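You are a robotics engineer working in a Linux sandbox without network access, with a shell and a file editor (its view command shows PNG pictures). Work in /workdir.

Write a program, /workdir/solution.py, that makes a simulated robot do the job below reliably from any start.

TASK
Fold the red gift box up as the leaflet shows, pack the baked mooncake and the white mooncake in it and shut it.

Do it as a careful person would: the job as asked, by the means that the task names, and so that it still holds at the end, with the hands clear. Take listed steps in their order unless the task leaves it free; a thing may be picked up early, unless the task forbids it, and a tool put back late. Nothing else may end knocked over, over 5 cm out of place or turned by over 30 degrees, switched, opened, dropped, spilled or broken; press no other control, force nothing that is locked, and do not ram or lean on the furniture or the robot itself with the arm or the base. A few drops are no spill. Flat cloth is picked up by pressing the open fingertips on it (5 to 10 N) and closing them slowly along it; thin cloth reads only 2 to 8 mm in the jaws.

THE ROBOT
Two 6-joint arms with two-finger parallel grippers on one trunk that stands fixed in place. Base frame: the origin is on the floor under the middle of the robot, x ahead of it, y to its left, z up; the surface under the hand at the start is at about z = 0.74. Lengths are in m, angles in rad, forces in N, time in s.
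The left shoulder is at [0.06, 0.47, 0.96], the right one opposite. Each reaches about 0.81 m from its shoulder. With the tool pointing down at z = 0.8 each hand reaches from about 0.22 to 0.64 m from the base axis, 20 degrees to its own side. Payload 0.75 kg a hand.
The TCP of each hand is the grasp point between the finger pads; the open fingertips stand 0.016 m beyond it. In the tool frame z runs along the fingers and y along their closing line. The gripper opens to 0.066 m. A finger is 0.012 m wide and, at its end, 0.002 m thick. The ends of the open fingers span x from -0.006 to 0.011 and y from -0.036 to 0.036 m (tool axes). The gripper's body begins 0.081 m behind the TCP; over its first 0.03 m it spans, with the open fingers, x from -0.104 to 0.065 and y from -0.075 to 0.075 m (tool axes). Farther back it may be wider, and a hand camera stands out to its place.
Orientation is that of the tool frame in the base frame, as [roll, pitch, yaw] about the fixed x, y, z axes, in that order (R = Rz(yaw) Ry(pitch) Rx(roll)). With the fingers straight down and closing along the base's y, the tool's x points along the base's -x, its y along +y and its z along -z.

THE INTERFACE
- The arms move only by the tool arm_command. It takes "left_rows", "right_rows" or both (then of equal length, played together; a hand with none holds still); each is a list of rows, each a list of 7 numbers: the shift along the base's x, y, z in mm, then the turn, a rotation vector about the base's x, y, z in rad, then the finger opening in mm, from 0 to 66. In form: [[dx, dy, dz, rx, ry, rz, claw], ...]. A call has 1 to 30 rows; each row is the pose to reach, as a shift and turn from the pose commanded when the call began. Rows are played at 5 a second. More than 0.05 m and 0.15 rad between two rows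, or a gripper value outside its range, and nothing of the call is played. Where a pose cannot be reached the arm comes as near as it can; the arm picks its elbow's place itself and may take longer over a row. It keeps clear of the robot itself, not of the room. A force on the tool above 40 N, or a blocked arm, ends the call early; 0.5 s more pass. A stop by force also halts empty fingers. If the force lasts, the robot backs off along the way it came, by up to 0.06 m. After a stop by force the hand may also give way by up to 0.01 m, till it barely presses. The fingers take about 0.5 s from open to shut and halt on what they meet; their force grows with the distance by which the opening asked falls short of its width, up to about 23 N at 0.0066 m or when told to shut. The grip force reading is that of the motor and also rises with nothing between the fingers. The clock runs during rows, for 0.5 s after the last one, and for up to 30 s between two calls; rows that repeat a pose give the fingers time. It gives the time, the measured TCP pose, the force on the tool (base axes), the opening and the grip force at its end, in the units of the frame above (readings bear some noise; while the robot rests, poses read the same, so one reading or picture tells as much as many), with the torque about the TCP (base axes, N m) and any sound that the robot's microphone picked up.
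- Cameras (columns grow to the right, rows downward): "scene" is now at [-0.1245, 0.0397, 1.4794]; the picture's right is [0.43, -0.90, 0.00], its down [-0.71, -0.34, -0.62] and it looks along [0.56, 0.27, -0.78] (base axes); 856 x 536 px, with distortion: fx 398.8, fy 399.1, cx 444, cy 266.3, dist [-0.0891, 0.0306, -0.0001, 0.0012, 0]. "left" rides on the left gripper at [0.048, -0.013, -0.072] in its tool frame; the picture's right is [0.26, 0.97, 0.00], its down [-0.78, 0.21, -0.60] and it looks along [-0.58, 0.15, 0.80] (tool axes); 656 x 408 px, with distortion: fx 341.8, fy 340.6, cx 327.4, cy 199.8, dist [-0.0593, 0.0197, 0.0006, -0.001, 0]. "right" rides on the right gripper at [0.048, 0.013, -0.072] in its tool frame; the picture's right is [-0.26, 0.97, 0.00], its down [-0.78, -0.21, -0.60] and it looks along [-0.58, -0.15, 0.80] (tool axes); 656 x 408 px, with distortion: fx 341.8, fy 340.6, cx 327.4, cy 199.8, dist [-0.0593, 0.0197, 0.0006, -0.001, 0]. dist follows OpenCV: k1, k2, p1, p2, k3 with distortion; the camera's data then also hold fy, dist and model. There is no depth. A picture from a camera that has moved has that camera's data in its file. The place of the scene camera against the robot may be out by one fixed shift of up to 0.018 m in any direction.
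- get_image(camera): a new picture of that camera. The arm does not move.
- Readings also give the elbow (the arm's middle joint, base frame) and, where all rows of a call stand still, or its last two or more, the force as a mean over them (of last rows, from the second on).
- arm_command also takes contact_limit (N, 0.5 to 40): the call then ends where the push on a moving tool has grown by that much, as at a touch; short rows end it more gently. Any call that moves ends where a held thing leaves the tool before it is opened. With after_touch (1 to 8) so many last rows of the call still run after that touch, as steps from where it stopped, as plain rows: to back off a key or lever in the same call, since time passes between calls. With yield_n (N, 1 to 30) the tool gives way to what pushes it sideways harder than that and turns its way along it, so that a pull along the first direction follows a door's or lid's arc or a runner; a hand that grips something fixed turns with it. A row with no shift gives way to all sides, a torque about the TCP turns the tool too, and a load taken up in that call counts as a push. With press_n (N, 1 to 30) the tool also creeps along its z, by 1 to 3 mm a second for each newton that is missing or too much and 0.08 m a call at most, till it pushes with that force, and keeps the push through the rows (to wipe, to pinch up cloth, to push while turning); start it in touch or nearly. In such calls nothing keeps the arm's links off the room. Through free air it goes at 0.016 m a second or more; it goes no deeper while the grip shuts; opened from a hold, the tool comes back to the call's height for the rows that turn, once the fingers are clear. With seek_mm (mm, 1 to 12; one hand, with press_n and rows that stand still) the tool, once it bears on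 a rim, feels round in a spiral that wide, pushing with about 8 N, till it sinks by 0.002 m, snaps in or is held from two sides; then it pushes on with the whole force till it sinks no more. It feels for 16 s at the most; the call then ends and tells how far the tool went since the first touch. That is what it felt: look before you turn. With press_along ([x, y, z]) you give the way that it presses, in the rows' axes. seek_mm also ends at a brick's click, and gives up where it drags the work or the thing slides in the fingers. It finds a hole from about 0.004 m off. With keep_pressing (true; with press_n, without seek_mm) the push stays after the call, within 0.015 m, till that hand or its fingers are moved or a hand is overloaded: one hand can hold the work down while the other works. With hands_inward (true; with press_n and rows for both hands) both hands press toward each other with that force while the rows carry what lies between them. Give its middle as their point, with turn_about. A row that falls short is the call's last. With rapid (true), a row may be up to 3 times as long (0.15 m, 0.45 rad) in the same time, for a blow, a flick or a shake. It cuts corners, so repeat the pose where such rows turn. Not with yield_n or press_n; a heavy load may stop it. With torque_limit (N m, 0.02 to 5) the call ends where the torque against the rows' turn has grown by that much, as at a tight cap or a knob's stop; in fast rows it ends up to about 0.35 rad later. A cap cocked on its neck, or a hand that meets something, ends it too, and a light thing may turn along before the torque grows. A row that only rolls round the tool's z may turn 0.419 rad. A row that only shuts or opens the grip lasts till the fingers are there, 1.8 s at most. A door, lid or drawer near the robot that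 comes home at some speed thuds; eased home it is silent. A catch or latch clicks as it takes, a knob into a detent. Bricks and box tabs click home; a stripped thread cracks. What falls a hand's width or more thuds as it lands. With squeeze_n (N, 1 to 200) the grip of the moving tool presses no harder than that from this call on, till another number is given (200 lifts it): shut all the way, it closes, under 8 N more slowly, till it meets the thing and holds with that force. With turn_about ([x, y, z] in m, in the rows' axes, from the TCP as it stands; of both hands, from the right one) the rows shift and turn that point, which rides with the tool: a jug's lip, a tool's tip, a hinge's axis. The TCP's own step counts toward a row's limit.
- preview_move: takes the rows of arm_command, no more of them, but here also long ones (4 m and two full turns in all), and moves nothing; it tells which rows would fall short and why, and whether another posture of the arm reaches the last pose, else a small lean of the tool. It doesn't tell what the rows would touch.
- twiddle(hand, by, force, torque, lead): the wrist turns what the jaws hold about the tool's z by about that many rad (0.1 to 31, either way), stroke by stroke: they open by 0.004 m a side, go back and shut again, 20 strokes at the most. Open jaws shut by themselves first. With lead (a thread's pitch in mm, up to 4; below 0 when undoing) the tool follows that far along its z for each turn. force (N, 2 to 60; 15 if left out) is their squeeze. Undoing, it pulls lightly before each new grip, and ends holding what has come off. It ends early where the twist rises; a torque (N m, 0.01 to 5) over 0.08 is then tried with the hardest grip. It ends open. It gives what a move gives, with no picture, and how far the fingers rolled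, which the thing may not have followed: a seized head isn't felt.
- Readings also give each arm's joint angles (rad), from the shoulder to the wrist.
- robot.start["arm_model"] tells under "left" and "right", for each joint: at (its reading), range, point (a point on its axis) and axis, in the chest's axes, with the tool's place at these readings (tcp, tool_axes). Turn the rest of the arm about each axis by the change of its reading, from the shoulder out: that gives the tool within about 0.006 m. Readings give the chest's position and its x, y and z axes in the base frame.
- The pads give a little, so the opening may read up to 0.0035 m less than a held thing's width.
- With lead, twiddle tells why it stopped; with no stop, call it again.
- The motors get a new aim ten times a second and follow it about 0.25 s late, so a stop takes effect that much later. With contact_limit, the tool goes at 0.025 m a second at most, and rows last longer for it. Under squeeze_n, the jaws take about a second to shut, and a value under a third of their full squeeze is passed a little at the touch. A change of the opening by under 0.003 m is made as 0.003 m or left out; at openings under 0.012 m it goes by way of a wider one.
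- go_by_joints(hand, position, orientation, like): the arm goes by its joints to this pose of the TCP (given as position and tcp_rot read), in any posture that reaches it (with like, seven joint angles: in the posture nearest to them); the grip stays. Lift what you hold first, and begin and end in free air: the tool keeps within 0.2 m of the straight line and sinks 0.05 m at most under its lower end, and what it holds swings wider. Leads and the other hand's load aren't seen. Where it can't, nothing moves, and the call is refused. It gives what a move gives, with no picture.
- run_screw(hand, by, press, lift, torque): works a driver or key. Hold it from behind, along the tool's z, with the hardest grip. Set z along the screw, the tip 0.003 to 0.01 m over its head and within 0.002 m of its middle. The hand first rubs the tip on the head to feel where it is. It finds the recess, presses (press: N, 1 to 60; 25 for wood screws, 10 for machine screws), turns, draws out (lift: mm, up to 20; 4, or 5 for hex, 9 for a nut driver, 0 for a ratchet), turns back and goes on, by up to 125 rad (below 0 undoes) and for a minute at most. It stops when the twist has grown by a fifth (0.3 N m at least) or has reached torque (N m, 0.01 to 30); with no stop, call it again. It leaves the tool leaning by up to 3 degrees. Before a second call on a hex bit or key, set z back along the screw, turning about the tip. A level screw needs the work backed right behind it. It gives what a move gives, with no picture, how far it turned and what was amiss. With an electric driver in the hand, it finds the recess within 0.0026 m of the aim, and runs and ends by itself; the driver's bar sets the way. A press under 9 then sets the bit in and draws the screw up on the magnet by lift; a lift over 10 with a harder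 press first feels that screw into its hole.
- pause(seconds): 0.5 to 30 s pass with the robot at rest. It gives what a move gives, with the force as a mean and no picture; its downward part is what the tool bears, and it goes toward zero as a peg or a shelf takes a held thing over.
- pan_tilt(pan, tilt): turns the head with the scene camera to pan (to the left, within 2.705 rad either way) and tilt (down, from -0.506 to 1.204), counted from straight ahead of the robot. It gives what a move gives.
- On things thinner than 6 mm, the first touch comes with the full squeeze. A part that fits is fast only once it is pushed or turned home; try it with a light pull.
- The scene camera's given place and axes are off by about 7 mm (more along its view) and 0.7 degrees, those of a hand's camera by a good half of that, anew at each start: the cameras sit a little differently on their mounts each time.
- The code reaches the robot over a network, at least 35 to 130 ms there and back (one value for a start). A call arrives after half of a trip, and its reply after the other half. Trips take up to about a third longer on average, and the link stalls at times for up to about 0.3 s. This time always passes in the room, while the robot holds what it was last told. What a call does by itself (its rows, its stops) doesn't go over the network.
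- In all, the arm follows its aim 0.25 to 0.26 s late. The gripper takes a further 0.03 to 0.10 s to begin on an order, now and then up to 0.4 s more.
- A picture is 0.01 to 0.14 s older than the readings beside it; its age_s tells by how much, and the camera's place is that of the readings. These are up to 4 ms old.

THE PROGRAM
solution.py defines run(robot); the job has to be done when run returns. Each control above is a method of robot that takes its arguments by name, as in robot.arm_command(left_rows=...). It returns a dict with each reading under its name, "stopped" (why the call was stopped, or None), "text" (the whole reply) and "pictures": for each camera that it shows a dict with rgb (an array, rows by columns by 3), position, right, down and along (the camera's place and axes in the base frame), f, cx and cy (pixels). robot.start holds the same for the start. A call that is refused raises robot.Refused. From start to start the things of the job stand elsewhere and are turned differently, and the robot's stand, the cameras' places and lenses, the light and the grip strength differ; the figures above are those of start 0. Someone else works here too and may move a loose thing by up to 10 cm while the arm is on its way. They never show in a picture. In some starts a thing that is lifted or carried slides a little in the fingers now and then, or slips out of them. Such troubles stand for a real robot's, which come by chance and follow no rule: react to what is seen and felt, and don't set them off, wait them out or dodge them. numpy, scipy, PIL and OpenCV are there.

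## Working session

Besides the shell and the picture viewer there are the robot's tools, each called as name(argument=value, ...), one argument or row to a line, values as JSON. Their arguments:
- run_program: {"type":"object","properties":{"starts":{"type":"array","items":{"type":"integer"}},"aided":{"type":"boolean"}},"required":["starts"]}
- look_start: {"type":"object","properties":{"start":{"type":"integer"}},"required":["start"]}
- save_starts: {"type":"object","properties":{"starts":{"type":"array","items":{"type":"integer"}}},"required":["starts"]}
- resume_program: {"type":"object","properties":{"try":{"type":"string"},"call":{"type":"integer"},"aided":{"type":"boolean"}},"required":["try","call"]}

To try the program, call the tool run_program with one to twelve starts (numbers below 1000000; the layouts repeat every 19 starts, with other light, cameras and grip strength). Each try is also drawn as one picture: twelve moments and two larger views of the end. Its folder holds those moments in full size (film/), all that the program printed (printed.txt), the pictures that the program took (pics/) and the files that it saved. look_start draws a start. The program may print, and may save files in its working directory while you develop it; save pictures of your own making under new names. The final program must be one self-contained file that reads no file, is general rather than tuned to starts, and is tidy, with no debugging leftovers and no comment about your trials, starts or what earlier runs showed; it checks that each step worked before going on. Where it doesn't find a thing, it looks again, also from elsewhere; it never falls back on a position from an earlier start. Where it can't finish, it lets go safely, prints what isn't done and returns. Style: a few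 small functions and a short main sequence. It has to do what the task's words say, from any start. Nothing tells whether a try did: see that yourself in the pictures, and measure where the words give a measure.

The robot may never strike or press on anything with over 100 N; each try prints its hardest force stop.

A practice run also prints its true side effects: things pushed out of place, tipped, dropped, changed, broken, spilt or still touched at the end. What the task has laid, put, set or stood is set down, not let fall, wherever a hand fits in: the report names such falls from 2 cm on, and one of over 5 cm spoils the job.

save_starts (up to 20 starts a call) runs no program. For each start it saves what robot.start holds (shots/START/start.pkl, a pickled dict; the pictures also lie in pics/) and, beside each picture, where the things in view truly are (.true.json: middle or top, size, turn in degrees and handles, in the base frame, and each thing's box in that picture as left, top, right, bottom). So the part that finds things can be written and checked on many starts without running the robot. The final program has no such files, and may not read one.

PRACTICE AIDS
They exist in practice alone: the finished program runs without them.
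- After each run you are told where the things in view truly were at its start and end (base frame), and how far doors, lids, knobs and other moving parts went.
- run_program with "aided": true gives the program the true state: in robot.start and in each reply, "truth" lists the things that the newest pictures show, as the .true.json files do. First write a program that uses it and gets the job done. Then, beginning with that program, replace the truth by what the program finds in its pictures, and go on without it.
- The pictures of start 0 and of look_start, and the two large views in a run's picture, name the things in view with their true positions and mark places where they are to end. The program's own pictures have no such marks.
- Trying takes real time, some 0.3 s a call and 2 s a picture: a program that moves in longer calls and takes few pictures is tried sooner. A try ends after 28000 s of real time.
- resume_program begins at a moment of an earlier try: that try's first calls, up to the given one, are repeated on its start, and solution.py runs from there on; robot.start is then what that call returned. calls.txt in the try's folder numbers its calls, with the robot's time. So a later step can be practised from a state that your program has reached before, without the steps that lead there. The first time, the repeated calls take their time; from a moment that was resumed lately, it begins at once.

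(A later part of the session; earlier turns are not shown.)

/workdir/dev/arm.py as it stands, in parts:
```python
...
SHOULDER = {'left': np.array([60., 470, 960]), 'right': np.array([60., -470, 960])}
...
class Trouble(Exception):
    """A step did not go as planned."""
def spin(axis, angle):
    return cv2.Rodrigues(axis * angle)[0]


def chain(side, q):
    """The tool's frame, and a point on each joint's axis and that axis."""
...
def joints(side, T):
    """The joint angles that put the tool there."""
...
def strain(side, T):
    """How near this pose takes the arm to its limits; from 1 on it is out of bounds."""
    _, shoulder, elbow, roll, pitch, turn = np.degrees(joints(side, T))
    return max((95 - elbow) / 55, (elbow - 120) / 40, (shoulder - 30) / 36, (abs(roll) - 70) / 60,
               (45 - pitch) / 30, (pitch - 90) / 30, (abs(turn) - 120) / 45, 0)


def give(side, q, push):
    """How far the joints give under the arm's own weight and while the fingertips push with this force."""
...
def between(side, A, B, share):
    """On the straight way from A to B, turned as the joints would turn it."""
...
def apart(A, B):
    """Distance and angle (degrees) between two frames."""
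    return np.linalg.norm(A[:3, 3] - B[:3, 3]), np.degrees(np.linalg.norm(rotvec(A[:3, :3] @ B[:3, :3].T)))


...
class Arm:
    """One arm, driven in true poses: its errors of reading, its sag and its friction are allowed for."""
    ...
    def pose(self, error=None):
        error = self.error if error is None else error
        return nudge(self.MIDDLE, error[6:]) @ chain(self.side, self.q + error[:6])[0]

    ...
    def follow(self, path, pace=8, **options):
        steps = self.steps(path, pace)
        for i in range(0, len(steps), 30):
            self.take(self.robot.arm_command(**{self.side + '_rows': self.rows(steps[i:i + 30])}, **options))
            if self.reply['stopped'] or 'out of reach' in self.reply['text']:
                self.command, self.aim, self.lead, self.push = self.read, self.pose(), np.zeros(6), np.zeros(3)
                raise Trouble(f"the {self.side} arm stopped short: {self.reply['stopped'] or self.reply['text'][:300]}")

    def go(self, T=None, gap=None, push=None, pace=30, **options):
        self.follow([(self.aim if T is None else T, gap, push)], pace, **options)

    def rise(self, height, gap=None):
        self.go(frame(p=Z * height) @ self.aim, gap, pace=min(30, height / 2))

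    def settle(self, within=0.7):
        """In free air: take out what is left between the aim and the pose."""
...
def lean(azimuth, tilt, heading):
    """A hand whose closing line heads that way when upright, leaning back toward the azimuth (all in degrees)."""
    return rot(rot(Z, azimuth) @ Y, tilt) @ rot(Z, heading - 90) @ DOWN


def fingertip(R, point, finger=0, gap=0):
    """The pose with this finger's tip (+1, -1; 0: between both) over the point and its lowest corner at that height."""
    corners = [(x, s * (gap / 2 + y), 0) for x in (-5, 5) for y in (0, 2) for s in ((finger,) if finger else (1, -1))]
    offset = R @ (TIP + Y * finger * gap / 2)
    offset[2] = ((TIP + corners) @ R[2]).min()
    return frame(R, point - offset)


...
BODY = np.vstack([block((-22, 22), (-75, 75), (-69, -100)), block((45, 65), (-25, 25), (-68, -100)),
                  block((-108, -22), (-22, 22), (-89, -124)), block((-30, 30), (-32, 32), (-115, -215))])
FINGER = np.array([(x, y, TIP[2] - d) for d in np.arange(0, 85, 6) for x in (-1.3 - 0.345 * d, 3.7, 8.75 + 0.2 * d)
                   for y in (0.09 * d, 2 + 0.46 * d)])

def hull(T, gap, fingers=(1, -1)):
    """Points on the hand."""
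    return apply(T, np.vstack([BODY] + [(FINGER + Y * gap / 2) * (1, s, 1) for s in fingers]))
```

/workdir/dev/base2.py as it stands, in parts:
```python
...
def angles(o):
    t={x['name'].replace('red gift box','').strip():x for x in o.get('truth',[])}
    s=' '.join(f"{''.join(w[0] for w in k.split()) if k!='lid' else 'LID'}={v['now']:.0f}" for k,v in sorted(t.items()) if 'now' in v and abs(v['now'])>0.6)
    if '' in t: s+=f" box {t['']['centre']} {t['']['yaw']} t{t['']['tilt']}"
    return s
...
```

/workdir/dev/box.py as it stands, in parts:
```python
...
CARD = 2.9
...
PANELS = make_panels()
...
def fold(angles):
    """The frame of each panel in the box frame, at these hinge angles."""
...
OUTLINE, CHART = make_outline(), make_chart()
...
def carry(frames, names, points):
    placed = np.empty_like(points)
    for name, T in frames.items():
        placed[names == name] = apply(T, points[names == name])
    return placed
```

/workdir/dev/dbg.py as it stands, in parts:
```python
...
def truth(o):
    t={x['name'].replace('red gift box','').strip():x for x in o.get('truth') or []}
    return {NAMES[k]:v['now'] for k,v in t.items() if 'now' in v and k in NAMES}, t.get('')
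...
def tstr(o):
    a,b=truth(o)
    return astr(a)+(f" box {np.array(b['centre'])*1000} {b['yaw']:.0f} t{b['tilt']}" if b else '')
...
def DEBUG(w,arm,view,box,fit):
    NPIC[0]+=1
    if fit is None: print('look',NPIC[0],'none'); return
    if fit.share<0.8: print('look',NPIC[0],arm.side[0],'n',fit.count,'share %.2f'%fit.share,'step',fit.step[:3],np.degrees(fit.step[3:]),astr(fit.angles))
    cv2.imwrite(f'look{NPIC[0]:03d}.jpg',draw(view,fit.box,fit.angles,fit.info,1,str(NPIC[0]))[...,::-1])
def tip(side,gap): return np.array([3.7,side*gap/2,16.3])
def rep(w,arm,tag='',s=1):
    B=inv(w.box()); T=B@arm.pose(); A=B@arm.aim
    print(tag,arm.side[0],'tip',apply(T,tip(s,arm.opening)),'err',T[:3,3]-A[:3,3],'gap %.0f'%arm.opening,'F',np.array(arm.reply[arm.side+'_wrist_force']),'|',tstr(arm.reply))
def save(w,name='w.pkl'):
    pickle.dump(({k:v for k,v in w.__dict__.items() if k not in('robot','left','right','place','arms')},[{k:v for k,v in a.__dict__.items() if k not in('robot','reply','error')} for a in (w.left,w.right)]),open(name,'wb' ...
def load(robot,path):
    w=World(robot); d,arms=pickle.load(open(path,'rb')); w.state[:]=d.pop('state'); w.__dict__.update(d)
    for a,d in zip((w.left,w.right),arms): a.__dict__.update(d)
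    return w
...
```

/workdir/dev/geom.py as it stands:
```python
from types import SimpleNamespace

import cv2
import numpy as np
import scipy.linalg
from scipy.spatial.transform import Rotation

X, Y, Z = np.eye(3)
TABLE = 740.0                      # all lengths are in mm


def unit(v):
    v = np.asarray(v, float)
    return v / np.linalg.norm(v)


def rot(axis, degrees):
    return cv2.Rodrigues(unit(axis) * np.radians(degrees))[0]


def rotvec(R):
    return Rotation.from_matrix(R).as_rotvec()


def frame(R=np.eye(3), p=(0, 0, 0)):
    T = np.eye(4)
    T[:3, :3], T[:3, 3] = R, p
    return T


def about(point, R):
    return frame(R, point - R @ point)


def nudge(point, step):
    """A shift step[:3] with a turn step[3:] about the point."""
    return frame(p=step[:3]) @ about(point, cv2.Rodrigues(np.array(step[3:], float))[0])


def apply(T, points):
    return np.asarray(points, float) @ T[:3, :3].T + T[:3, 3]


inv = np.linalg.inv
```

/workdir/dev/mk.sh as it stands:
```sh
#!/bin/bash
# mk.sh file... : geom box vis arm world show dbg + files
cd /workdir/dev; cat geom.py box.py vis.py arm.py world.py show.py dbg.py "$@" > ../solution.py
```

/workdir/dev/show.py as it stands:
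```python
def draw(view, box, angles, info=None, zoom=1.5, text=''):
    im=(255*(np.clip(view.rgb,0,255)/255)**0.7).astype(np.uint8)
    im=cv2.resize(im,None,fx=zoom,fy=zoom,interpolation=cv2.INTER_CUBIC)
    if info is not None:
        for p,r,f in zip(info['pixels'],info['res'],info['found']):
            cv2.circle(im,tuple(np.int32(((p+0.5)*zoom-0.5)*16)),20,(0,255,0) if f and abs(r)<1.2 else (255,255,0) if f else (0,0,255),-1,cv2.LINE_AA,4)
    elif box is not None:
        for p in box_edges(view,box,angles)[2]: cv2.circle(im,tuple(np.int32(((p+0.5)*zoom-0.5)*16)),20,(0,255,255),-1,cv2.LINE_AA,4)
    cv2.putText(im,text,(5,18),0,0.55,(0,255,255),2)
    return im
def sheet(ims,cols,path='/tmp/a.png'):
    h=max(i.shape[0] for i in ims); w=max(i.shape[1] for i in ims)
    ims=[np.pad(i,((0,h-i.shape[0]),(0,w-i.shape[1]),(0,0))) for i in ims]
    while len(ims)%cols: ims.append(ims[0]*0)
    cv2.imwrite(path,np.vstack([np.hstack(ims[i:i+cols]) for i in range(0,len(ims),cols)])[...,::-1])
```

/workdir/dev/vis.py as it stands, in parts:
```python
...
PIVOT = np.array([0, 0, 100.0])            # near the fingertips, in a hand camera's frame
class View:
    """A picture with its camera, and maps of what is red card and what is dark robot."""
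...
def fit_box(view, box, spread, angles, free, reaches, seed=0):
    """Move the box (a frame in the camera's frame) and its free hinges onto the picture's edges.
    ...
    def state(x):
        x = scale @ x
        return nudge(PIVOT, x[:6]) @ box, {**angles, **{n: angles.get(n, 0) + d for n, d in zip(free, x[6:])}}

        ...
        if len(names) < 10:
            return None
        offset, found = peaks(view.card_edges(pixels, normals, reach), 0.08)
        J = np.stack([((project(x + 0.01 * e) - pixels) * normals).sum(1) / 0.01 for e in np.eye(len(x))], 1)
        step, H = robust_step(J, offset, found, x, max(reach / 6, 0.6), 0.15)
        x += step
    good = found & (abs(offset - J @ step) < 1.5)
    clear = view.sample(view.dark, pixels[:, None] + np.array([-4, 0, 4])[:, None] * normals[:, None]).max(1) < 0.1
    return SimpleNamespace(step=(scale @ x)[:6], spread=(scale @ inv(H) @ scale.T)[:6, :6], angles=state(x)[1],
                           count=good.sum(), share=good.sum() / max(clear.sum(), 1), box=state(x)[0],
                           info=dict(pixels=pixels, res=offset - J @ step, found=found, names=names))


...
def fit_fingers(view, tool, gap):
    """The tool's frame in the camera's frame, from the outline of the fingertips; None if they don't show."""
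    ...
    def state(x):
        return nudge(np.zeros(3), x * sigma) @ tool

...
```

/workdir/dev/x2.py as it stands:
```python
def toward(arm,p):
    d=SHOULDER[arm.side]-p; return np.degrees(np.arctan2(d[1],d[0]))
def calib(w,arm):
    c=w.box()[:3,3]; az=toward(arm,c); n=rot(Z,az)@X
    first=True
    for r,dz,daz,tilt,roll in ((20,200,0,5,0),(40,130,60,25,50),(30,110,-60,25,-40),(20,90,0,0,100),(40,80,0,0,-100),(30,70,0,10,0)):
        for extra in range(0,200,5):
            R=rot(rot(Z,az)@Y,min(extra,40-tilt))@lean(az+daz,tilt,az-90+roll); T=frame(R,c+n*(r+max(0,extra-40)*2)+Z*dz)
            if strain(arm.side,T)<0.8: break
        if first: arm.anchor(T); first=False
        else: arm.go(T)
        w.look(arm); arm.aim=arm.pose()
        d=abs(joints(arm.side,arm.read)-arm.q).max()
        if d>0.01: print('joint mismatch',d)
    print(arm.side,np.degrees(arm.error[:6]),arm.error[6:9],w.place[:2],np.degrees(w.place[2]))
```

```bash
cd /workdir/dev; python3 - <<'E'
s=open('vis.py').read()
s=s.replace("""    return SimpleNamespace(step=(scale @ x)[:6], spread=(scale @ inv(H) @ scale.T)[:6, :6], angles=state(x)[1],
""","""    spread = scale @ inv(H) @ scale.T
    return SimpleNamespace(step=(scale @ x)[:6], spread=spread[:6, :6], angles=state(x)[1],
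                           doubt=dict(zip(free, np.sqrt(np.diag(spread)[6:]))),
""")
open('vis.py','w').write(s)
s=open('geom.py').read()
s=s.replace("from scipy.spatial.transform import Rotation","from scipy.spatial import cKDTree\nfrom scipy.spatial.transform import Rotation").replace("from types import","from itertools import product\nfrom types import")
open('geom.py','w').write(s)
E
cat > world.py <<'E'

# ---------------------------------------------------------------- what is known
CAKE_RADIUS, CAKE_HEIGHT = 27.5, 31.0
PLATFORM = (182, 872)                      # the robot's own platform lies nearer and lower than this


class World:
    """The arms and the box, with one joint estimate of the arms' errors and the box's place."""
    ARM_SPREAD = np.r_[np.radians([0.8, 0.8, 0.8, 2.5, 3, 4]), 7, 7, 7, np.radians([0.4, 0.4, 0.4])]
    JITTER = np.r_[[0.45] * 3, [0.002] * 3]

    def __init__(self, robot):
        self.robot = robot
        self.arms = self.left, self.right = Arm(robot, 'left'), Arm(robot, 'right')
        self.state = np.zeros(27)
        self.left.error, self.right.error, self.place = self.state[:12], self.state[12:24], self.state[24:]
        self.spread = np.diag(np.r_[self.ARM_SPREAD, self.ARM_SPREAD, 0, 0, 0] ** 2)
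        self.angles = {name: 0.0 for name in PANELS}
        self.doubt = {}                    # of the hinges that have been bent, in degrees
        self.cakes, self.edge = [], None

    def other(self, arm):
        return self.right if arm is self.left else self.left

    def box(self, place=None):
        x, y, yaw = self.place if place is None else place
        return frame(spin(Z, yaw), (x, y, TABLE))

    def panel(self, name):
        return self.box() @ fold(self.angles)[name]

    def hinge(self, name):
        """A frame on this hinge: x leads away from it in the parent's plane, z is the parent's inward normal."""
        parent, point, away, _ = PANELS[name]
        return self.panel(parent) @ frame(np.array([(*away, 0), np.cross(Z, (*away, 0)), Z]).T, (*point, CARD / 2))

    def loosen(self, shift, turn):
        """The box may have moved by about so many mm and degrees."""
        self.spread[24:, 24:] += np.diag([shift, shift, np.radians(turn)]) ** 2

    def expect(self, name, angle, doubt):
        self.angles[name], self.doubt[name] = angle, doubt

    def view(self, arm):
        view = View(self.robot.get_image(camera=arm.side)['pictures'][arm.side])
        if arm.mount is None:
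            arm.mount = fit_fingers(view, inv(view.pose) @ arm.read, arm.opening)
        return view

    def look(self, arm, view=None):
        """Update the estimate from a picture of the box by this hand's camera. False if it doesn't fit."""
        view = view or self.view(arm)
        if arm.mount is None:
            return False
        part = slice(0, 12) if arm is self.left else slice(12, 24)

        def seen(state):
            return arm.mount @ inv(arm.pose(state[part])) @ self.box(state[24:])

        box, G = seen(self.state), np.zeros((6, 27))
        for i in range(27):
            change = seen(self.state + 1e-4 * np.eye(27)[i]) @ inv(box)
            G[:, i] = np.r_[apply(change, PIVOT) - PIVOT, rotvec(change[:3, :3])] / 1e-4
        spread = G @ self.spread @ G.T + np.diag(self.JITTER ** 2)
        wide = np.sqrt(np.trace(spread[:3, :3])) > 6 or max(self.doubt.values(), default=0) > 6
        fit = None
        for seed in range(12):
            new = fit_box(view, box, spread, self.angles, self.doubt, (40, 40) * int(wide) + (24, 14, 8, 5, 3, 3), seed)
            if new and (fit is None or new.count > fit.count):
                fit = new
            if fit and fit.share > 0.85 - 0.02 * seed:
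                break
        DEBUG(self, arm, view, box, fit)
        if fit is None or fit.count < 40 or fit.share < 0.6:
            return False
        gain = self.spread @ G.T @ inv(spread)
        self.state += gain @ fit.step
        self.spread -= gain @ (spread - fit.spread) @ gain.T
        self.angles, self.doubt = fit.angles, {name: max(doubt, 2) for name, doubt in fit.doubt.items()}
        return True

    def obstacles(self, spare=(), hands=()):
        """Points on the cakes, on the raised panels except the spared ones, and on hands at these poses."""
        frames = fold(self.angles)
        names = np.array(list(PANELS))[CHART[SURFACE[:, 1] + 250, SURFACE[:, 0] + 250]]
        card = apply(self.box(), carry(frames, names, SURFACE + Z * CARD / 2))
        clouds = [card[(card[:, 2] > TABLE + 8) & ~np.isin(names, spare)], np.zeros((1, 3))]
        clouds += [cake + CAKE for cake in self.cakes] + [hull(*pose[:2], pad=8) for pose in hands]
        return cKDTree(np.vstack(clouds))

    def cost(self, arm, poses, obstacles):
        """How awkward these (pose, opening) pairs are for the arm; from 1 on they cannot be used."""
        costs = [strain(arm.side, pose[0]) for pose in poses]
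        if max(costs) >= 1:
            return max(costs) + 10
        for T, gap, *_ in poses:
            x, y, z = (points := hull(T, gap)).T
            room = min(obstacles.query(points, distance_upper_bound=20)[0].min(), z[:len(BODY)].min() - TABLE,
                       np.maximum(x - PLATFORM[0], z - PLATFORM[1]).min() + 4, self.beyond(points).min())
            costs.append(max(16 - room, 0) / 12)
        return max(costs) + 0.1 * np.mean(costs) - 0.1

    def beyond(self, points):
        """How far these points keep from what stands around the free part of the table."""
        x, y, z = points.T
        return np.minimum(np.max([self.edge + 310 + np.minimum(0.5 * (z - TABLE), 70) - x, y - 120, z - 1020], 0),
                          np.max([self.edge + 170 - x, 430 - y, z - 1020], 0))

    def choose(self, options, obstacles, what):
        """The least awkward of these (arm, poses, penalty) options."""
        costs = [self.cost(arm, poses[::len(poses) // 5 + 1] + poses[-1:], obstacles) for arm, poses, _ in options]
        best = np.argmin([cost + option[2] + 10 * (cost >= 1) for cost, option in zip(costs, options)])
        NOTE(what, options[best], costs[best])
        if costs[best] >= 1:
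            raise Trouble(f'no room to {what}')
        return options[best][:2]

    def travel(self, arm, T, gap=None, spare=()):
        """Take the hand there by a way that keeps clear of everything."""
        gap, other = arm.gap if gap is None else gap, self.other(arm)
        obstacles = self.obstacles(spare, [(other.aim, other.gap)])

        def lifted(A, height):
            return frame(p=Z * max(TABLE + height - A[2, 3], 0)) @ A

        def awkward(way):
            poses = [(between(arm.side, A, B, share), max(gap, arm.gap)) for A, B in zip([arm.aim] + way, way)
                     for share in np.linspace(0, 1, 3 + int(apart(A, B)[0] / 20 + apart(A, B)[1] / 10))[1:-1]]
            return self.cost(arm, poses, obstacles)

        ways = [[T]] + [[lifted(arm.aim, height), *via, lifted(T, height), T]
                        for via in ([], [REST[arm.side]]) for height in (90, 130, 180, 250)]
        enough = max(0.6, self.cost(arm, [(arm.aim, arm.gap), (T, gap)], obstacles) + 0.05)
        way = next((way for way in ways if awkward(way) < enough), None) or min(ways, key=awkward)
        arm.follow([(A, gap) for A in way], 40)


SURFACE = np.array([(x, y, 0) for x in range(-132, 133, 6) for y in range(-160, 240, 6) if CHART[y + 250, x + 250] >= 0])
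CAKE = np.array([(r * np.cos(a), r * np.sin(a), z) for a in np.arange(0, 6.28, 0.3)
                 for r, z in ((CAKE_RADIUS, 8), (CAKE_RADIUS, 19), (CAKE_RADIUS, CAKE_HEIGHT), (13, CAKE_HEIGHT))])
REST = {'left': frame(lean(0, 0, 60), (290, 370, 930)), 'right': frame(lean(0, 0, 120), (290, -270, 930))}
E
python3 - <<'E'
s=open('/workdir/dev/arm.py').read()
s=s[:s.index('def hull(')]+'''def hull(T, gap, pad=0):
    """Points on the hand; its body may be padded."""
    body = BODY + pad * np.sign(BODY - (0, 0, -100))
    return apply(T, np.vstack([body] + [(FINGER + Y * gap / 2) * (1, s, 1) for s in (1, -1)]))
'''
open('/workdir/dev/arm.py','w').write(s)
E
cat >> dbg.py <<'E'
def NOTE(what,option,cost):
    arm,poses,pen=option; R=poses[0][0][:3,:3]
    print('  plan',what,arm.side[0],'cost %.2f'%cost,'tilt %.0f az %.0f cam %.0f'%(np.degrees(np.arccos(-R[2,2])),np.degrees(np.arctan2(-R[1,2],-R[0,2])),np.degrees(np.arctan2(R[1,0],R[0,0]))))
EDGES=[230,320,185,250,305,185,250,300,290,250,265,245,285,300,270,300,305,255,295]
E
cat > steps.py <<'E'

# ---------------------------------------------------------------- folding
def bearing(vector):
    return np.degrees(np.arctan2(vector[1], vector[0]))


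def raised(T, height):
    return frame(p=Z * height) @ T


def hold(world, arm, spots, working, force=15):
    """Press the card on the table at one of these spots, clear of the other hand's work."""
    options = []
    for rank, spot in enumerate(spots):
        point = apply(world.box(), (*spot, CARD))
        home = bearing(SHOULDER[arm.side] - point)
        for azimuth, tilt in product(home + np.array([-50, -25, 0, 25, 50]), (15, 30, 40, 47)):
            options.append((arm, [(fingertip(lean(azimuth, tilt, azimuth + 90), point), 0)], 0.1 * rank))
    T = world.choose(options, world.obstacles(hands=working), 'hold the box')[1][0][0]
    world.travel(arm, raised(T, 20), 0)
    arm.follow([(T,), (T, 0, -Z * force)], 7)
    world.loosen(2, 1)


def arc(hinge, length, R, finger, along, start, end):
    """The way of a finger that lifts a flap by its edge and then pushes it over by its face."""
    face = hinge[:3, :3].T @ R @ (0, finger * 0.09, -1)
    face = unit(face * (1, 0, 1))
    bite, path = np.clip(length * np.sin(np.radians(start)) - 1, 0, 12), []
    for angle in np.linspace(start, end, int((end - start) / 8) + 2):
        out, up = rot(-Y, angle) @ X, rot(-Y, angle) @ Z
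        bite = max(bite, np.interp(angle, (45, 75), (0, 12)))
        point = length * out - CARD / 2 * up + along * Y - bite * (face if face[0] < out[0] else out)
        push = 5 * up * min(angle - start, 15) / 15 - out * np.interp(angle, (30, 70), (9, 0))
        gap = np.interp(angle, (95, 140), (66, 24))
        path.append((fingertip(R, apply(hinge, point), finger, gap), gap, hinge[:3, :3] @ push))
    return path


def plan_sweep(world, name, length, alongs, end, spare):
    hinge, options = world.hinge(name), []
    out, side = hinge[:3, 0], hinge[:3, 1]
    for arm, along, tilt, slant, finger in product(world.arms, alongs, (5, 15, 25, 35), range(-40, 41, 10), (1, -1)):
        R = rot(side, tilt) @ rot(out, slant) @ lean(0, 0, bearing(finger * out))
        if strain(arm.side, fingertip(R, hinge[:3, 3])) < 1.2:
            options.append((arm, arc(hinge, length, R, finger, along, 0, end), abs(tilt - 22) / 60 + abs(slant) / 150))
            options[-1][1].append((*options[-1][1][-1], (R, finger, along)))
    arm, path = world.choose(options, world.obstacles(spare), f'fold the {name}')
    return arm, path, path[-1][3]


def sweep(world, arm, name, length, how, end, wait=0):
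    hinge, start = world.hinge(name), max(world.angles[name], 0)
    path = arc(hinge, length, *how, start, end)
    outside = frame(p=hinge[:3, 0] * 7) @ path[0][0]
    arm.follow([(raised(frame(p=hinge[:3, 0] * 7) @ outside, 20), 66), (raised(outside, 3),)], 20)
    arm.settle()
    arm.follow([(outside, 66, -Z * 2 * (start < 3)), (path[0][0], 66, -Z * 2 * (start < 3)), path[0]], 4)
    rep(world, arm, ' bite', how[1])
    arm.follow(path, 6)
    rep(world, arm, ' end', how[1])
    if wait:
        arm.robot.pause(seconds=wait)
    rest = 0.54 * (end - 9)
    back = arc(hinge, length, *how, rest - 8, end)[::-1]
    arm.follow([(raised(frame(p=hinge[:3, 0] * 12 * i / len(back)) @ T, 0), gap) for i, (T, gap, _) in enumerate(back)], 15)
    arm.rise(40, 66)
    world.expect(name, rest, 8)
    world.loosen(2, 1)
E
cat > e21.py <<'E'
def run(robot):
    w=load(robot,'/workdir/runs/032_start16/w.pkl'); a=w.left; b=w.right
    w.edge=305; w.cakes=[np.array([414,-90,740.]),np.array([461,-220,740.])]
    a.go(REST['left'])
    calib(w,b); b.go(REST['right'])
    for sign,mark in ((-1,'-'),(1,'+')):
        name='side'+mark; spare=(name,'fear'+mark,'bear'+mark)
        arm,path,how=plan_sweep(w,name,50.5,(15,),140,spare)
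        hold(w,w.other(arm),[(sign*15,-15),(0,-15),(0,-35)],path); rep(w,w.other(arm),'hold')
        w.travel(arm,raised(frame(p=w.hinge(name)[:3,0]*15)@path[0][0],45),66); w.look(arm)
        for k in range(4):
            end=40 if w.angles[name]<8 else 142
            sweep(w,arm,name,50.5,how,end,8*(end>90)); w.look(arm); print(name,'seen %.1f'%w.angles[name],tstr(arm.reply))
            if w.angles[name]>62: break
        w.travel(arm,REST[arm.side]); w.other(arm).rise(40)
    save(w)
E
sed -i 's/cat geom.py box.py vis.py arm.py world.py show.py dbg.py/cat geom.py box.py vis.py arm.py world.py steps.py show.py dbg.py/' mk.sh; ./mk.sh x2.py e21.py; tail -1 ../runs/032_start16/calls.txt
cat > fake.py <<'E'
"""A kinematic stand-in for the robot, for checking plans offline."""
import pickle,sys,numpy as np,time
sys.path.insert(0,'/workdir'); import solution as S
from scipy.spatial.transform import Rotation
class Fake:
    Refused=RuntimeError
    def __init__(s,start=16):
        s.start=pickle.load(open(f'/workdir/shots/{start}/start.pkl','rb')); s.r=dict(s.start); s.t=0; s.n=0
    def sync(s,w):
        s.w=w
    def out(s,side,T,gap=None):
        q=S.joints(side,T); q=q+S.give(side,q,np.zeros(3)); T=S.chain(side,q)[0]
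        s.r[side+'_position']=list(T[:3,3]/1000); s.r[side+'_tcp_rot']=list(Rotation.from_matrix(T[:3,:3]).as_euler('xyz'))
        s.r[side+'_joint angles']=np.insert(q*(np.array([-1,1,1,-1,1,-1]) if side=='left' else 1),2,0)
        if gap is not None: s.r[side+'_finger_gap']=gap/1000
        s.n+=1; return dict(s.r)
    def go_by_joints(s,hand,position,orientation,like=None):
        s.t+=3; return s.out(hand,S.frame(Rotation.from_euler('xyz',orientation).as_matrix(),np.array(position)*1000))
    def arm_command(s,left_rows=None,right_rows=None,**o):
        for side,rows in (('left',left_rows),('right',right_rows)):
            if rows:
                p=np.zeros(7)
                for r in rows:
                    assert np.linalg.norm(np.array(r[:3])-p[:3])<50,(r,p)
                    assert (Rotation.from_rotvec(r[3:6])*Rotation.from_rotvec(p[3:6]).inv()).magnitude()<0.15,(r,p)
                    p=np.array(r)
                s.t+=len(rows)*0.2+0.6; res=s.out(side,getattr(s.w,side).command,rows[-1][6])
        return res
    def pause(s,seconds): s.t+=seconds; return dict(s.r)
def offline(start=16):
    f=Fake(start); init=S.World.__init__
    def new(self,robot): init(self,robot); robot.sync(self)
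    S.World.__init__=new
    def look(self,arm,*a,**k): f.n+=1; self.doubt={k:2 for k in self.doubt}; return True
    S.World.look=look; S.save=lambda *a:None
    return f
if __name__=='__main__':
    f=offline(); t=time.time(); S.run(f); print('sim',f.t,'calls',f.n,'cpu',time.time()-t)
E
python3 fake.py 2>&1 | cut -c1-150
```

```text
230 183.9 s get_image
right [0. 0. 0. 0. 0. 0.] [0. 0. 0.] [430.8 155.7] -0.7888699861835233
  plan fold the side- l cost 0.04 tilt 27 az -158 cam 93
  plan hold the box r cost 1.24 tilt 40 az -97 cam 83
Traceback (most recent call last):
  File "/workdir/dev/fake.py", line 38, in <module>
    f=offline(); t=time.time(); S.run(f); print('sim',f.t,'calls',f.n,'cpu',time.time()-t)
                                ~~~~~^^^
  File "/workdir/solution.py", line 779, in run
    hold(w,w.other(arm),[(sign*15,-15),(0,-15),(0,-35)],path); rep(w,w.other(arm),'hold')
    ~~~~^^^^^^^^^^^^^^^^^^^^^^^^^^^^^^^^^^^^^^^^^^^^^^^^^^^^^
  File "/workdir/solution.py", line 654, in hold
    T = world.choose(options, world.obstacles(hands=working), 'hold the box')[1][0][0]
        ~~~~~~~~~~~~^^^^^^^^^^^^^^^^^^^^^^^^^^^^^^^^^^^^^^^^^^^^^^^^^^^^^^^^^
  File "/workdir/solution.py", line 609, in choose
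    raise Trouble(f'no room to {what}')
solution.Trouble: no room to hold the box
```

```bash
cd /workdir/dev; python3 - <<'E'
s=open('world.py').read()
a=s.index('    def obstacles(');b=s.index('    def cost(')
s=s[:a]+'''    def obstacles(self, spare=()):
        """Points on the cakes and on the raised panels, except the spared ones."""
        names = np.array(list(PANELS))[CHART[SURFACE[:, 1] + 250, SURFACE[:, 0] + 250]]
        card = apply(self.box(), carry(fold(self.angles), names, SURFACE + Z * CARD / 2))
        return np.vstack([card[(card[:, 2] > TABLE + 8) & ~np.isin(names, spare)], np.zeros((1, 3))]
                         + [cake + CAKE for cake in self.cakes])

'''+s[b:]
a=s.index('    def choose(');b=s.index('    def travel(')
s=s[:a]+'''    def rank(self, options, obstacles):
        """The usable ones of these moves, the least awkward first."""
        tree = cKDTree(obstacles)
        for move in options:
            move.cost = self.cost(move.arm, sample(move.path), tree)
        return sorted((move for move in options if move.cost < 1), key=lambda move: move.cost + move.penalty)

'''+s[b:]
s=s.replace("obstacles = self.obstacles(spare, [(other.aim, other.gap)])","obstacles = cKDTree(np.vstack([self.obstacles(spare), hull(other.aim, other.gap, 6)]))")
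s=s.replace("SURFACE = np","""def sample(path):
    return path[::len(path) // 5 + 1] + path[-1:] * (len(path) > 1)


SURFACE = np""",1) if False else s.replace("\n\nSURFACE = np","""

def sample(path):
    return path[::len(path) // 5 + 1] + path[-1:] * (len(path) > 1)


SURFACE = np""",1)
open('world.py','w').write(s)
s=open('steps.py').read()
a=s.index('def hold(');b=s.index('def arc(')
s=s[:a]+'''def Move(arm, path, penalty=0.0, **details):
    return SimpleNamespace(arm=arm, path=path, penalty=penalty, **details)


def holds(world, arm, spots):
    """Ways of pressing the card on the table at one of these spots."""
    moves = []
    for rank, spot in enumerate(spots):
        point = apply(world.box(), (*spot, CARD))
        home = bearing(SHOULDER[arm.side] - point)
        for azimuth, tilt in product(home + np.array([-50, -25, 0, 25, 50]), (15, 30, 40, 47)):
            moves.append(Move(arm, [(fingertip(lean(azimuth, tilt, azimuth + 90), point), 0)], 0.05 * rank))
    return moves


def pair(world, moves, spots, spare, what):
    """The best of these moves together with a way for the other hand to hold the box."""
    obstacles, pairs = world.obstacles(), []
    usable = {arm: world.rank(holds(world, world.other(arm), spots), obstacles) for arm in world.arms}
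    for move in world.rank([move for move in moves if usable[move.arm]], world.obstacles(spare))[:30]:
        if pairs and move.cost + move.penalty > pairs[0][0]:
            break
        swept = np.vstack([hull(T, gap, 6) for T, gap, *_ in move.path[::2]])
        for holder in world.rank(usable[move.arm], np.vstack([obstacles, swept]))[:1]:
            pairs.append((move.cost + move.penalty + 0.7 * holder.cost ** 2 + holder.penalty, move, holder))
            pairs.sort(key=lambda pair: pair[0])
    if not pairs:
        raise Trouble(f'no room to {what}')
    NOTE(what, *pairs[0][1:])
    return pairs[0][1:]


def hold(world, move, force=15):
    T = move.path[0][0]
    world.travel(move.arm, raised(T, 20), 0)
    move.arm.follow([(T,), (T, 0, -Z * force)], 7)
    world.loosen(2, 1)


'''+s[b:]
a=s.index('def plan_sweep(');b=s.index('def sweep(')
s=s[:a]+'''def sweeps(world, name, length, alongs, end):
    hinge, moves = world.hinge(name), []
    out, side = hinge[:3, 0], hinge[:3, 1]
    for arm, along, tilt, slant, finger in product(world.arms, alongs, (5, 15, 25, 35), range(-40, 41, 10), (1, -1)):
        R = rot(side, tilt) @ rot(out, slant) @ lean(0, 0, bearing(finger * out))
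        if strain(arm.side, fingertip(R, hinge[:3, 3])) < 1.2:
            moves.append(Move(arm, arc(hinge, length, R, finger, along, 0, end), abs(tilt - 22) / 60 + abs(slant) / 150,
                              how=(R, finger, along)))
    return moves


'''+s[b:]
open('steps.py','w').write(s)
s=open('dbg.py').read()
a=s.index('def NOTE(');b=s.index('EDGES')
s=s[:a]+'''def NOTE(what,*moves):
    t='  plan '+what
    for m in moves:
        R=m.path[0][0][:3,:3]
        t+=' | %s cost %.2f tilt %.0f az %.0f cam %.0f'%(m.arm.side[0],m.cost,np.degrees(np.arccos(-R[2,2])),np.degrees(np.arctan2(-R[1,2],-R[0,2])),np.degrees(np.arctan2(R[1,0],R[0,0])))
    print(t)
'''+s[b:]
open('dbg.py','w').write(s)
s=open('e21.py').read()
s=s.replace("""        arm,path,how=plan_sweep(w,name,50.5,(15,),140,spare)
        hold(w,w.other(arm),[(sign*15,-15),(0,-15),(0,-35)],path); rep""","""        m,h=pair(w,sweeps(w,name,50.5,(-15,15),140),[(sign*10,-15),(0,-35),(-sign*15,-35)],spare,name); arm,path,how=m.arm,m.path,m.how
        hold(w,h); rep""")
open('e21.py','w').write(s)
E
./mk.sh x2.py e21.py; python3 fake.py 2>&1 | cut -c1-130
```

```text
right [0. 0. 0. 0. 0. 0.] [0. 0. 0.] [430.8 155.7] -0.7888699861835233
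  plan side- | l cost 0.00 tilt 27 az -158 cam 93 | r cost 1.24 tilt 40 az -97 cam 83
hold r tip [-10.1 -43.2 -23.8] err [ -9.7  -7.8 -29.3] gap 0 F [ 0.1 -0.1 -0.1] | 
 bite l tip [-123.3   15.3    0.6] err [ 8.5  0.3 -0.9] gap 66 F [0.  1.  0.2] | 
 end l tip [-111.1   13.2   41.2] err [ 9.5 -1.4  7.3] gap 66 F [0.  1.  0.2] | 
side- seen 16.7 
 bite l tip [-116.7   16.1    3.4] err [ 7.5  1.2 -2.4] gap 66 F [0.  1.  0.2] | 
 end l tip [-48.2  16.6  23. ] err [ 3.9  1.6 -4.9] gap 24 F [0.  1.  0.2] | 
side- seen 71.8 
  plan side+ | l cost 0.56 tilt 21 az 76 cam -89 | r cost 0.89 tilt 40 az -96 cam 84
hold r tip [-24.9 -43.3 -23.1] err [ -9.5  -7.8 -28.6] gap 0 F [ 0.1 -0.1 -0.1] | 
 bite l tip [121.5   8.3   0. ] err [-9.9 -6.  -1.2] gap 66 F [0.  1.  0.2] | 
 end l tip [111.3   9.6  32.7] err [-9.3 -5.1 -1.3] gap 66 F [0.  1.  0.2] | 
side+ seen 16.7 
 bite l tip [116.7   9.5   0.3] err [-10.8  -4.9  -3.6] gap 66 F [0.  1.  0.2] | 
 end l tip [42.1 15.1 15.6] err [ -9.4   0.1 -12.2] gap 24 F [0.  1.  0.2] | 
side+ seen 71.8 
sim 122.79999999999998 calls 59 cpu 2.3279824256896973
```

```bash
cd /workdir/dev; python3 - <<'E'
s=open('world.py').read()
s=s.replace("""        for move in options:
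            move.cost = self.cost(move.arm, sample(move.path), tree)
        return sorted((move for move in options if move.cost < 1)""","""        moves = [SimpleNamespace(**{**vars(move), 'cost': self.cost(move.arm, sample(move.path), tree)}) for move in options]
        return sorted((move for move in moves if move.cost < 1)""")
open('world.py','w').write(s)
E
./mk.sh x2.py e21.py; python3 fake.py 2>&1 | grep plan
```

```text
  plan side- | l cost 0.00 tilt 27 az -158 cam 93 | r cost 0.97 tilt 40 az -97 cam 83
  plan side+ | l cost 0.56 tilt 21 az 76 cam -89 | r cost 0.89 tilt 40 az -96 cam 84
```

resume_program(
  try="032_start16",
  call=230,
  aided=true,
)

```text
start 16: the program ran to its end; ended at 332 s after 72 calls; force stops 0; side effects: none; picture: runs/033_start16/film.png
truly, at the start (base frame, m): red gift box middle [0.441, 0.205, 0.741], turned -12.0 degrees; baked mooncake middle [0.414, -0.09, 0.755], turned -27.0 degrees; red gift box inside top [0.441, 0.207, 0.743], turned -12.0 degrees; white mooncake middle [0.461, -0.22, 0.755], turned -89.0 degrees; red gift box left front ear middle [0.32, 0.152, 0.741], turned to -0.0 degrees (shut 90.0, open 0.0); red gift box left side middle [0.336, 0.228, 0.741], turned to -0.0 degrees (shut 90.0, open 0.0); red gift box front wall middle [0.425, 0.13, 0.741], turned to -0.0 degrees (shut 90.0, open 0.0); red gift box wall top middle [0.419, 0.102, 0.741], turned to -0.0 degrees (shut 90.0, open 0.0); red gift box inner wall middle [0.413, 0.074, 0.741], turned to -0.0 degrees (shut 90.0, open 0.0); red gift box left back ear middle [0.353, 0.303, 0.741], turned to 0.0 degrees (shut 90.0, open 0.0); red gift box back wall middle [0.457, 0.281, 0.741], turned to -0.0 degrees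 (shut 90.0, open 0.0); red gift box left lid wing middle [0.381, 0.373, 0.741], turned to 0.0 degrees (shut 90.0, open 0.0); red gift box right front ear middle [0.529, 0.107, 0.741], turned to -0.0 degrees (shut 90.0, open 0.0); red gift box right side middle [0.546, 0.183, 0.741], turned to -0.0 degrees (shut 90.0, open 0.0); red gift box lid middle [0.473, 0.351, 0.741], turned to -0.0 degrees (shut 90.0, open 0.0); red gift box right back ear middle [0.562, 0.258, 0.741], turned to 0.0 degrees (shut 90.0, open 0.0)
truly, at the end (base frame, m): red gift box middle [0.423, 0.154, 0.741], turned 3.0 degrees; baked mooncake middle [0.414, -0.09, 0.755], turned -27.0 degrees; red gift box inside top [0.422, 0.156, 0.743], turned 3.0 degrees; white mooncake middle [0.461, -0.22, 0.755], turned -89.0 degrees; red gift box front wall middle [0.426, 0.077, 0.742], turned to 0.0 degrees (shut 90.0, open 0.0); red gift box wall top middle [0.428, 0.048, 0.742], turned to -0.0 degrees (shut 90.0, open 0.0); red gift box left front ear middle [0.341, 0.072, 0.767], turned to -0.9 degrees (shut 90.0, open 0.0); red gift box left side middle [0.337, 0.15, 0.767], turned to 81.0 degrees (shut 90.0, open 0.0); red gift box inner wall middle [0.429, 0.019, 0.742], turned to -0.0 degrees (shut 90.0, open 0.0); red gift box back wall middle [0.419, 0.231, 0.742], turned to 0.0 degrees (shut 90.0, open 0.0); red gift box right front ear middle [0.533, 0.082, 0.742], turned to 0.2 degrees (shut 90.0, open 0.0); red gift box right side middle [0.53, 0.159, 0.742], turned to 0.1 degrees (shut 90.0, open 0.0); red gift box left back ear middle [0.333, 0.226, 0.767], turned to -0.9 degrees (shut 90.0, open 0.0); red gift box right back ear middle [0.526, 0.236, 0.742], turned to 0.1 degrees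 (shut 90.0, open 0.0); red gift box lid middle [0.415, 0.303, 0.742], turned to -0.0 degrees (shut 90.0, open 0.0); red gift box left lid wing middle [0.321, 0.301, 0.742], turned to 0.1 degrees (shut 90.0, open 0.0)
truly, parts that move: red gift box left front ear turns from 90 (shut) to 0 (open) degrees: -0 at the start, -7 to 0.2 on the way, -0.9 at the end; red gift box left side turns from 90 (shut) to 0 (open) degrees: -0 at the start, -0.1 to 138 on the way, 81 at the end; red gift box front wall turns from 90 (shut) to 0 (open) degrees: -0 at the start, -0 to 0.2 on the way, 0 at the end; red gift box wall top turns from 90 (shut) to 0 (open) degrees: -0 at the start, -0 to -0 on the way, -0 at the end; red gift box inner wall turns from 90 (shut) to 0 (open) degrees: -0 at the start, -0 to -0 on the way, -0 at the end; red gift box left back ear turns from 90 (shut) to 0 (open) degrees: 0 at the start, -7 to 0.2 on the way, -0.9 at the end; red gift box back wall turns from 90 (shut) to 0 (open) degrees: -0 at the start, -0 to 0.1 on the way, 0 at the end; red gift box left lid wing turns from 90 (shut) to 0 (open) degrees: 0 at the start, 0 to 0.1 on the way, 0.1 at the end
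right [-0.  -0.   0.2  0.9 -2.1  1. ] [-2.4 -0.9  0.5] [431.5 155.9] -0.5863960314873794
  plan side- | l cost 0.00 tilt 27 az -158 cam 94 | r cost 0.97 tilt 40 az -97 cam 83
hold r tip [  0.3 -34.6   6.4] err [0.3 0.4 0.3] gap 0 F [ 0.4 -0.5 10.6] |  box [432. 156. 741.] -1 t0
 bite l tip [-130.6   15.5    1. ] err [ 1.3  0.3 -0.7] gap 66 F [-5.5  4.9  1.7] |  box [432. 156. 741.] -1 t0
 end l tip [-116.    16.4   34.8] err [4.6 1.4 0.5] gap 66 F [-1.4 -0.3 -4.5] |  box [432. 156. 741.] -1 t0
side- seen 0.1  box [432. 156. 741.] -1 t0
 bite l tip [-131.4   15.3    0.9] err [ 0.6  0.1 -0.9] gap 66 F [-6.3  4.4 -0.1] |  box [432. 156. 741.] -1 t0
 end l tip [-115.4   16.2   35.1] err [5.2 1.2 0.8] gap 66 F [-0.4  0.3 -3.9] | side-=9 box [434. 156. 741.] -1 t0
side- seen 9.4 side-=9 box [434. 156. 741.] -1 t0
 bite l tip [-128.7   13.9    2.6] err [-0.7 -1.4 -1.1] gap 66 F [-6.6  4.3  2.7] | side-=9 box [434. 156. 741.] -1 t0
 end l tip [-50.8  13.7  31.3] err [ 0.8 -1.2  3.3] gap 23 F [-5.2  4.   7.7] | bear-=-2 fear-=-2 side-=136 box [435. 156. 741.] -2 t0
side- seen 71.4 side-=81 box [435. 156. 741.] -2 t0
  plan side+ | l cost 0.59 tilt 21 az 75 cam -90 | r cost 0.90 tilt 40 az -96 cam 84
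hold r tip [-15.8 -33.1   6.9] err [-0.8  1.8  0.7] gap 0 F [-2.  -2.   8.9] | side-=81 box [433. 153. 741.] -2 t0
 bite l tip [131.5  16.5   1.7] err [-0.5  1.6 -0.3] gap 66 F [10.8 -3.8 -0.2] | side-=81 box [433. 153. 741.] -2 t0
 end l tip [109.5  10.4  24.5] err [-11.   -4.2  -9.3] gap 66 F [ 8.4 -3.6 -2.8] | side-=81 box [428. 155. 741.] 0 t0
side+ seen 13.8 side-=81 box [428. 155. 741.] 0 t0
 bite l tip [129.7  17.4   1.5] err [ 0.9  2.3 -1.7] gap 66 F [ 7. -1. -2.] | side-=81 box [428. 155. 741.] 0 t0
 end l tip [47.4 15.6 21.7] err [-4.3  0.6 -6.3] gap 24 F [ 0.8 -1.   2.1] | side-=81 box [424. 157. 741.] 3 t0
look 10 l n 156 share 0.50 step [5.2 7.  4.1] [ 0.5  0.9 -2.7] side+=82 side-=72
side+ seen 71.8 side-=81 box [424. 157. 741.] 3 t0
```

```bash
cd /workdir/dev; cat > e22.py <<'E'
def run(robot):
    w=load(robot,'/workdir/runs/032_start16/w.pkl'); a=w.left; b=w.right
    w.edge=305; w.cakes=[np.array([414,-90,740.]),np.array([461,-220,740.])]
    a.go(REST['left'])
    calib(w,b); b.go(REST['right'])
    name='side-'; L=50.5
    h=w.rank(holds(w,b,[(10,-30)]),w.obstacles())[0]; hold(w,h,22)
    first=True
    for t,sl,N,press,s in ((25,0,9,2,1),(5,0,9,2,1),(5,0,9,6,1),(5,0,15,6,1),(-5,0,9,6,1),(-5,0,15,6,1),(15,0,15,6,1),(25,0,15,6,1),(5,20,15,6,1),(5,-15,15,6,1),(15,20,15,6,1),(5,20,9,6,1),(5,0,5,6,1)):
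        H=w.hinge(name); out,side=H[:3,0],H[:3,1]
        R=rot(side,t)@rot(out,sl)@lean(0,0,bearing(s*out))
        if strain('left',fingertip(R,H[:3,3]))>1: s=-s; R=rot(side,t)@rot(out,sl)@lean(0,0,bearing(s*out))
        def P(th,dr=0,dz=0):
            o,u=rot(-Y,th)@X,rot(-Y,th)@Z
            return fingertip(R,apply(w.hinge(name),(L+dr)*o-CARD/2*u-15*Y+Z*dz),s,66)
        if first: w.travel(a,P(0,10,45),66); first=False
        else: a.go(P(0,10,45))
        w.loosen(2,1); w.look(a)
        a.go(P(0,6,4),pace=15); a.settle()
        a.follow([(P(0,6),66,-Z*press),(P(0),66,-Z*press),(P(0),66,-Z*press-out*N)],4)
        def st():
            T=inv(w.hinge(name))@a.pose(); p=apply(T,tip(s,66)); return ' (%.1f %.1f|%.1f)'%(p[0],p[2]+1.45,truth(a.reply)[0].get(name,-9))
        line=st()
        for th in (0,5,10,14):
            a.go(P(th),push=-out*N+Z*min(th,4)*0.8,pace=3); line+=st()
        a.go(P(5,10,3),pace=10)
        print(t,sl,N,press,line,st().split('|')[1])
E
./mk.sh x2.py e22.py; python3 fake.py 2>&1 | tail -1
```

```text
IndexError: list index out of range
```

resume_program(
  try="032_start16",
  call=230,
  aided=true,
)

```text
start 16: the program crashed; ended at 217 s after 15 calls; force stops 0; side effects: none; picture: runs/034_start16/film.png
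truly, at the start (base frame, m): red gift box middle [0.441, 0.205, 0.741], turned -12.0 degrees; baked mooncake middle [0.414, -0.09, 0.755], turned -27.0 degrees; red gift box inside top [0.441, 0.207, 0.743], turned -12.0 degrees; white mooncake middle [0.461, -0.22, 0.755], turned -89.0 degrees; red gift box left front ear middle [0.32, 0.152, 0.741], turned to -0.0 degrees (shut 90.0, open 0.0); red gift box left side middle [0.336, 0.228, 0.741], turned to -0.0 degrees (shut 90.0, open 0.0); red gift box front wall middle [0.425, 0.13, 0.741], turned to -0.0 degrees (shut 90.0, open 0.0); red gift box wall top middle [0.419, 0.102, 0.741], turned to -0.0 degrees (shut 90.0, open 0.0); red gift box inner wall middle [0.413, 0.074, 0.741], turned to -0.0 degrees (shut 90.0, open 0.0); red gift box left back ear middle [0.353, 0.303, 0.741], turned to 0.0 degrees (shut 90.0, open 0.0); red gift box back wall middle [0.457, 0.281, 0.741], turned to -0.0 degrees (shut 90.0, open 0.0); red gift box left lid wing middle [0.381, 0.373, 0.741], turned to 0.0 degrees (shut 90.0, open 0.0); red gift box right front ear middle [0.529, 0.107, 0.741], turned to -0.0 degrees (shut 90.0, open 0.0); red gift box right side middle [0.546, 0.183, 0.741], turned to -0.0 degrees (shut 90.0, open 0.0); red gift box lid middle [0.473, 0.351, 0.741], turned to -0.0 degrees (shut 90.0, open 0.0); red gift box right back ear middle [0.562, 0.258, 0.741], turned to 0.0 degrees (shut 90.0, open 0.0)
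truly, at the end (base frame, m): red gift box middle [0.431, 0.155, 0.742], turned -1.0 degrees; baked mooncake middle [0.414, -0.09, 0.755], turned -27.0 degrees; red gift box inside top [0.431, 0.157, 0.743], turned -1.0 degrees; white mooncake middle [0.461, -0.22, 0.755], turned -89.0 degrees; red gift box left lid wing middle [0.339, 0.308, 0.742], turned to 0.1 degrees (shut 90.0, open 0.0); red gift box left back ear middle [0.325, 0.233, 0.742], turned to 0.1 degrees (shut 90.0, open 0.0); red gift box lid flap middle [0.434, 0.372, 0.742], turned to 0.1 degrees (shut 90.0, open 0.0); red gift box lid middle [0.433, 0.305, 0.741], turned to 0.0 degrees (shut 90.0, open 0.0); red gift box back wall middle [0.432, 0.233, 0.742], turned to -0.0 degrees (shut 90.0, open 0.0); red gift box left side middle [0.324, 0.157, 0.742], turned to 0.1 degrees (shut 90.0, open 0.0); red gift box right lid wing middle [0.528, 0.306, 0.742], turned to 0.2 degrees (shut 90.0, open 0.0); red gift box right back ear middle [0.539, 0.231, 0.742], turned to 0.2 degrees (shut 90.0, open 0.0); red gift box left front ear middle [0.324, 0.079, 0.742], turned to 0.2 degrees (shut 90.0, open 0.0); red gift box inner wall middle [0.43, 0.021, 0.742], turned to 0.0 degrees (shut 90.0, open 0.0); red gift box front wall middle [0.431, 0.078, 0.742], turned to 0.0 degrees (shut 90.0, open 0.0); red gift box right side middle [0.539, 0.154, 0.742], turned to 0.2 degrees (shut 90.0, open 0.0)
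truly, parts that move: red gift box left front ear turns from 90 (shut) to 0 (open) degrees: -0 at the start, -0 to 0.2 on the way, 0.2 at the end; red gift box left side turns from 90 (shut) to 0 (open) degrees: -0 at the start, -0 to 0.1 on the way, 0.1 at the end; red gift box front wall turns from 90 (shut) to 0 (open) degrees: -0 at the start, -0 to -0 on the way, 0 at the end; red gift box wall top turns from 90 (shut) to 0 (open) degrees: -0 at the start, -0 to -0 on the way, 0 at the end; red gift box inner wall turns from 90 (shut) to 0 (open) degrees: -0 at the start, -0 to -0 on the way, 0 at the end; red gift box left back ear turns from 90 (shut) to 0 (open) degrees: 0 at the start, 0 to 0.1 on the way, 0.1 at the end; red gift box back wall turns from 90 (shut) to 0 (open) degrees: -0 at the start, -0 to -0 on the way, -0 at the end; red gift box left lid wing turns from 90 (shut) to 0 (open) degrees: 0 at the start, 0 to 0.1 on the way, 0.1 at the end
right [-0.1 -0.3  0.3  1.4 -1.7  0.4] [-2.  -0.2 -1.3] [431.5 155.8] -0.4950614820445438
Traceback (most recent call last):
  File "solution.py", line 803, in run
    h=w.rank(holds(w,b,[(10,-30)]),w.obstacles())[0]; hold(w,h,22)
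      ~~~~~~~~~~~~~~~~~~~~~~~~~~~~~~~~~~~~~~~~~~~^^^
IndexError: list index out of range
```

```bash
cd /workdir; cat > dev/looks.py <<'E'
import sys,glob,cv2,numpy as np
d=sorted(glob.glob(f'/workdir/runs/{int(sys.argv[1]):03d}_start'+(sys.argv[2] if sys.argv[2]!='-' else '*')))[0]
ids=[int(x) for x in sys.argv[3:]]
fs=[f'{d}/look{i:03d}.jpg' for i in ids] if ids else sorted(glob.glob(d+'/look*.jpg'))[-6:]
ims=[cv2.imread(f) for f in fs]; ims=[i for i in ims if i is not None]
c=min(len(ims),2 if len(ims)<=4 else 3)
while len(ims)%c: ims.append(ims[0]*0)
cv2.imwrite('/tmp/a.png',np.vstack([np.hstack(ims[i:i+c]) for i in range(0,len(ims),c)]))
E
python3 dev/looks.py 33 - 8 9 10 11 12 13; ls runs/033_start16
```

```text
calls.txt
film
film.png
look001.jpg
look002.jpg
look003.jpg
look004.jpg
look005.jpg
look006.jpg
look007.jpg
look008.jpg
look009.jpg
look010.jpg
pics
printed.txt
solution.py
w.pkl[ WARN:0@0.029] global loadsave.cpp:275 findDecoder imread_('/workdir/runs/033_start16/look011.jpg'): can't open/read file: check file path/integrity
[ WARN:0@0.029] global loadsave.cpp:275 findDecoder imread_('/workdir/runs/033_start16/look012.jpg'): can't open/read file: check file path/integrity
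[ WARN:0@0.029] global loadsave.cpp:275 findDecoder imread_('/workdir/runs/033_start16/look013.jpg'): can't open/read file: check file path/integrity
```

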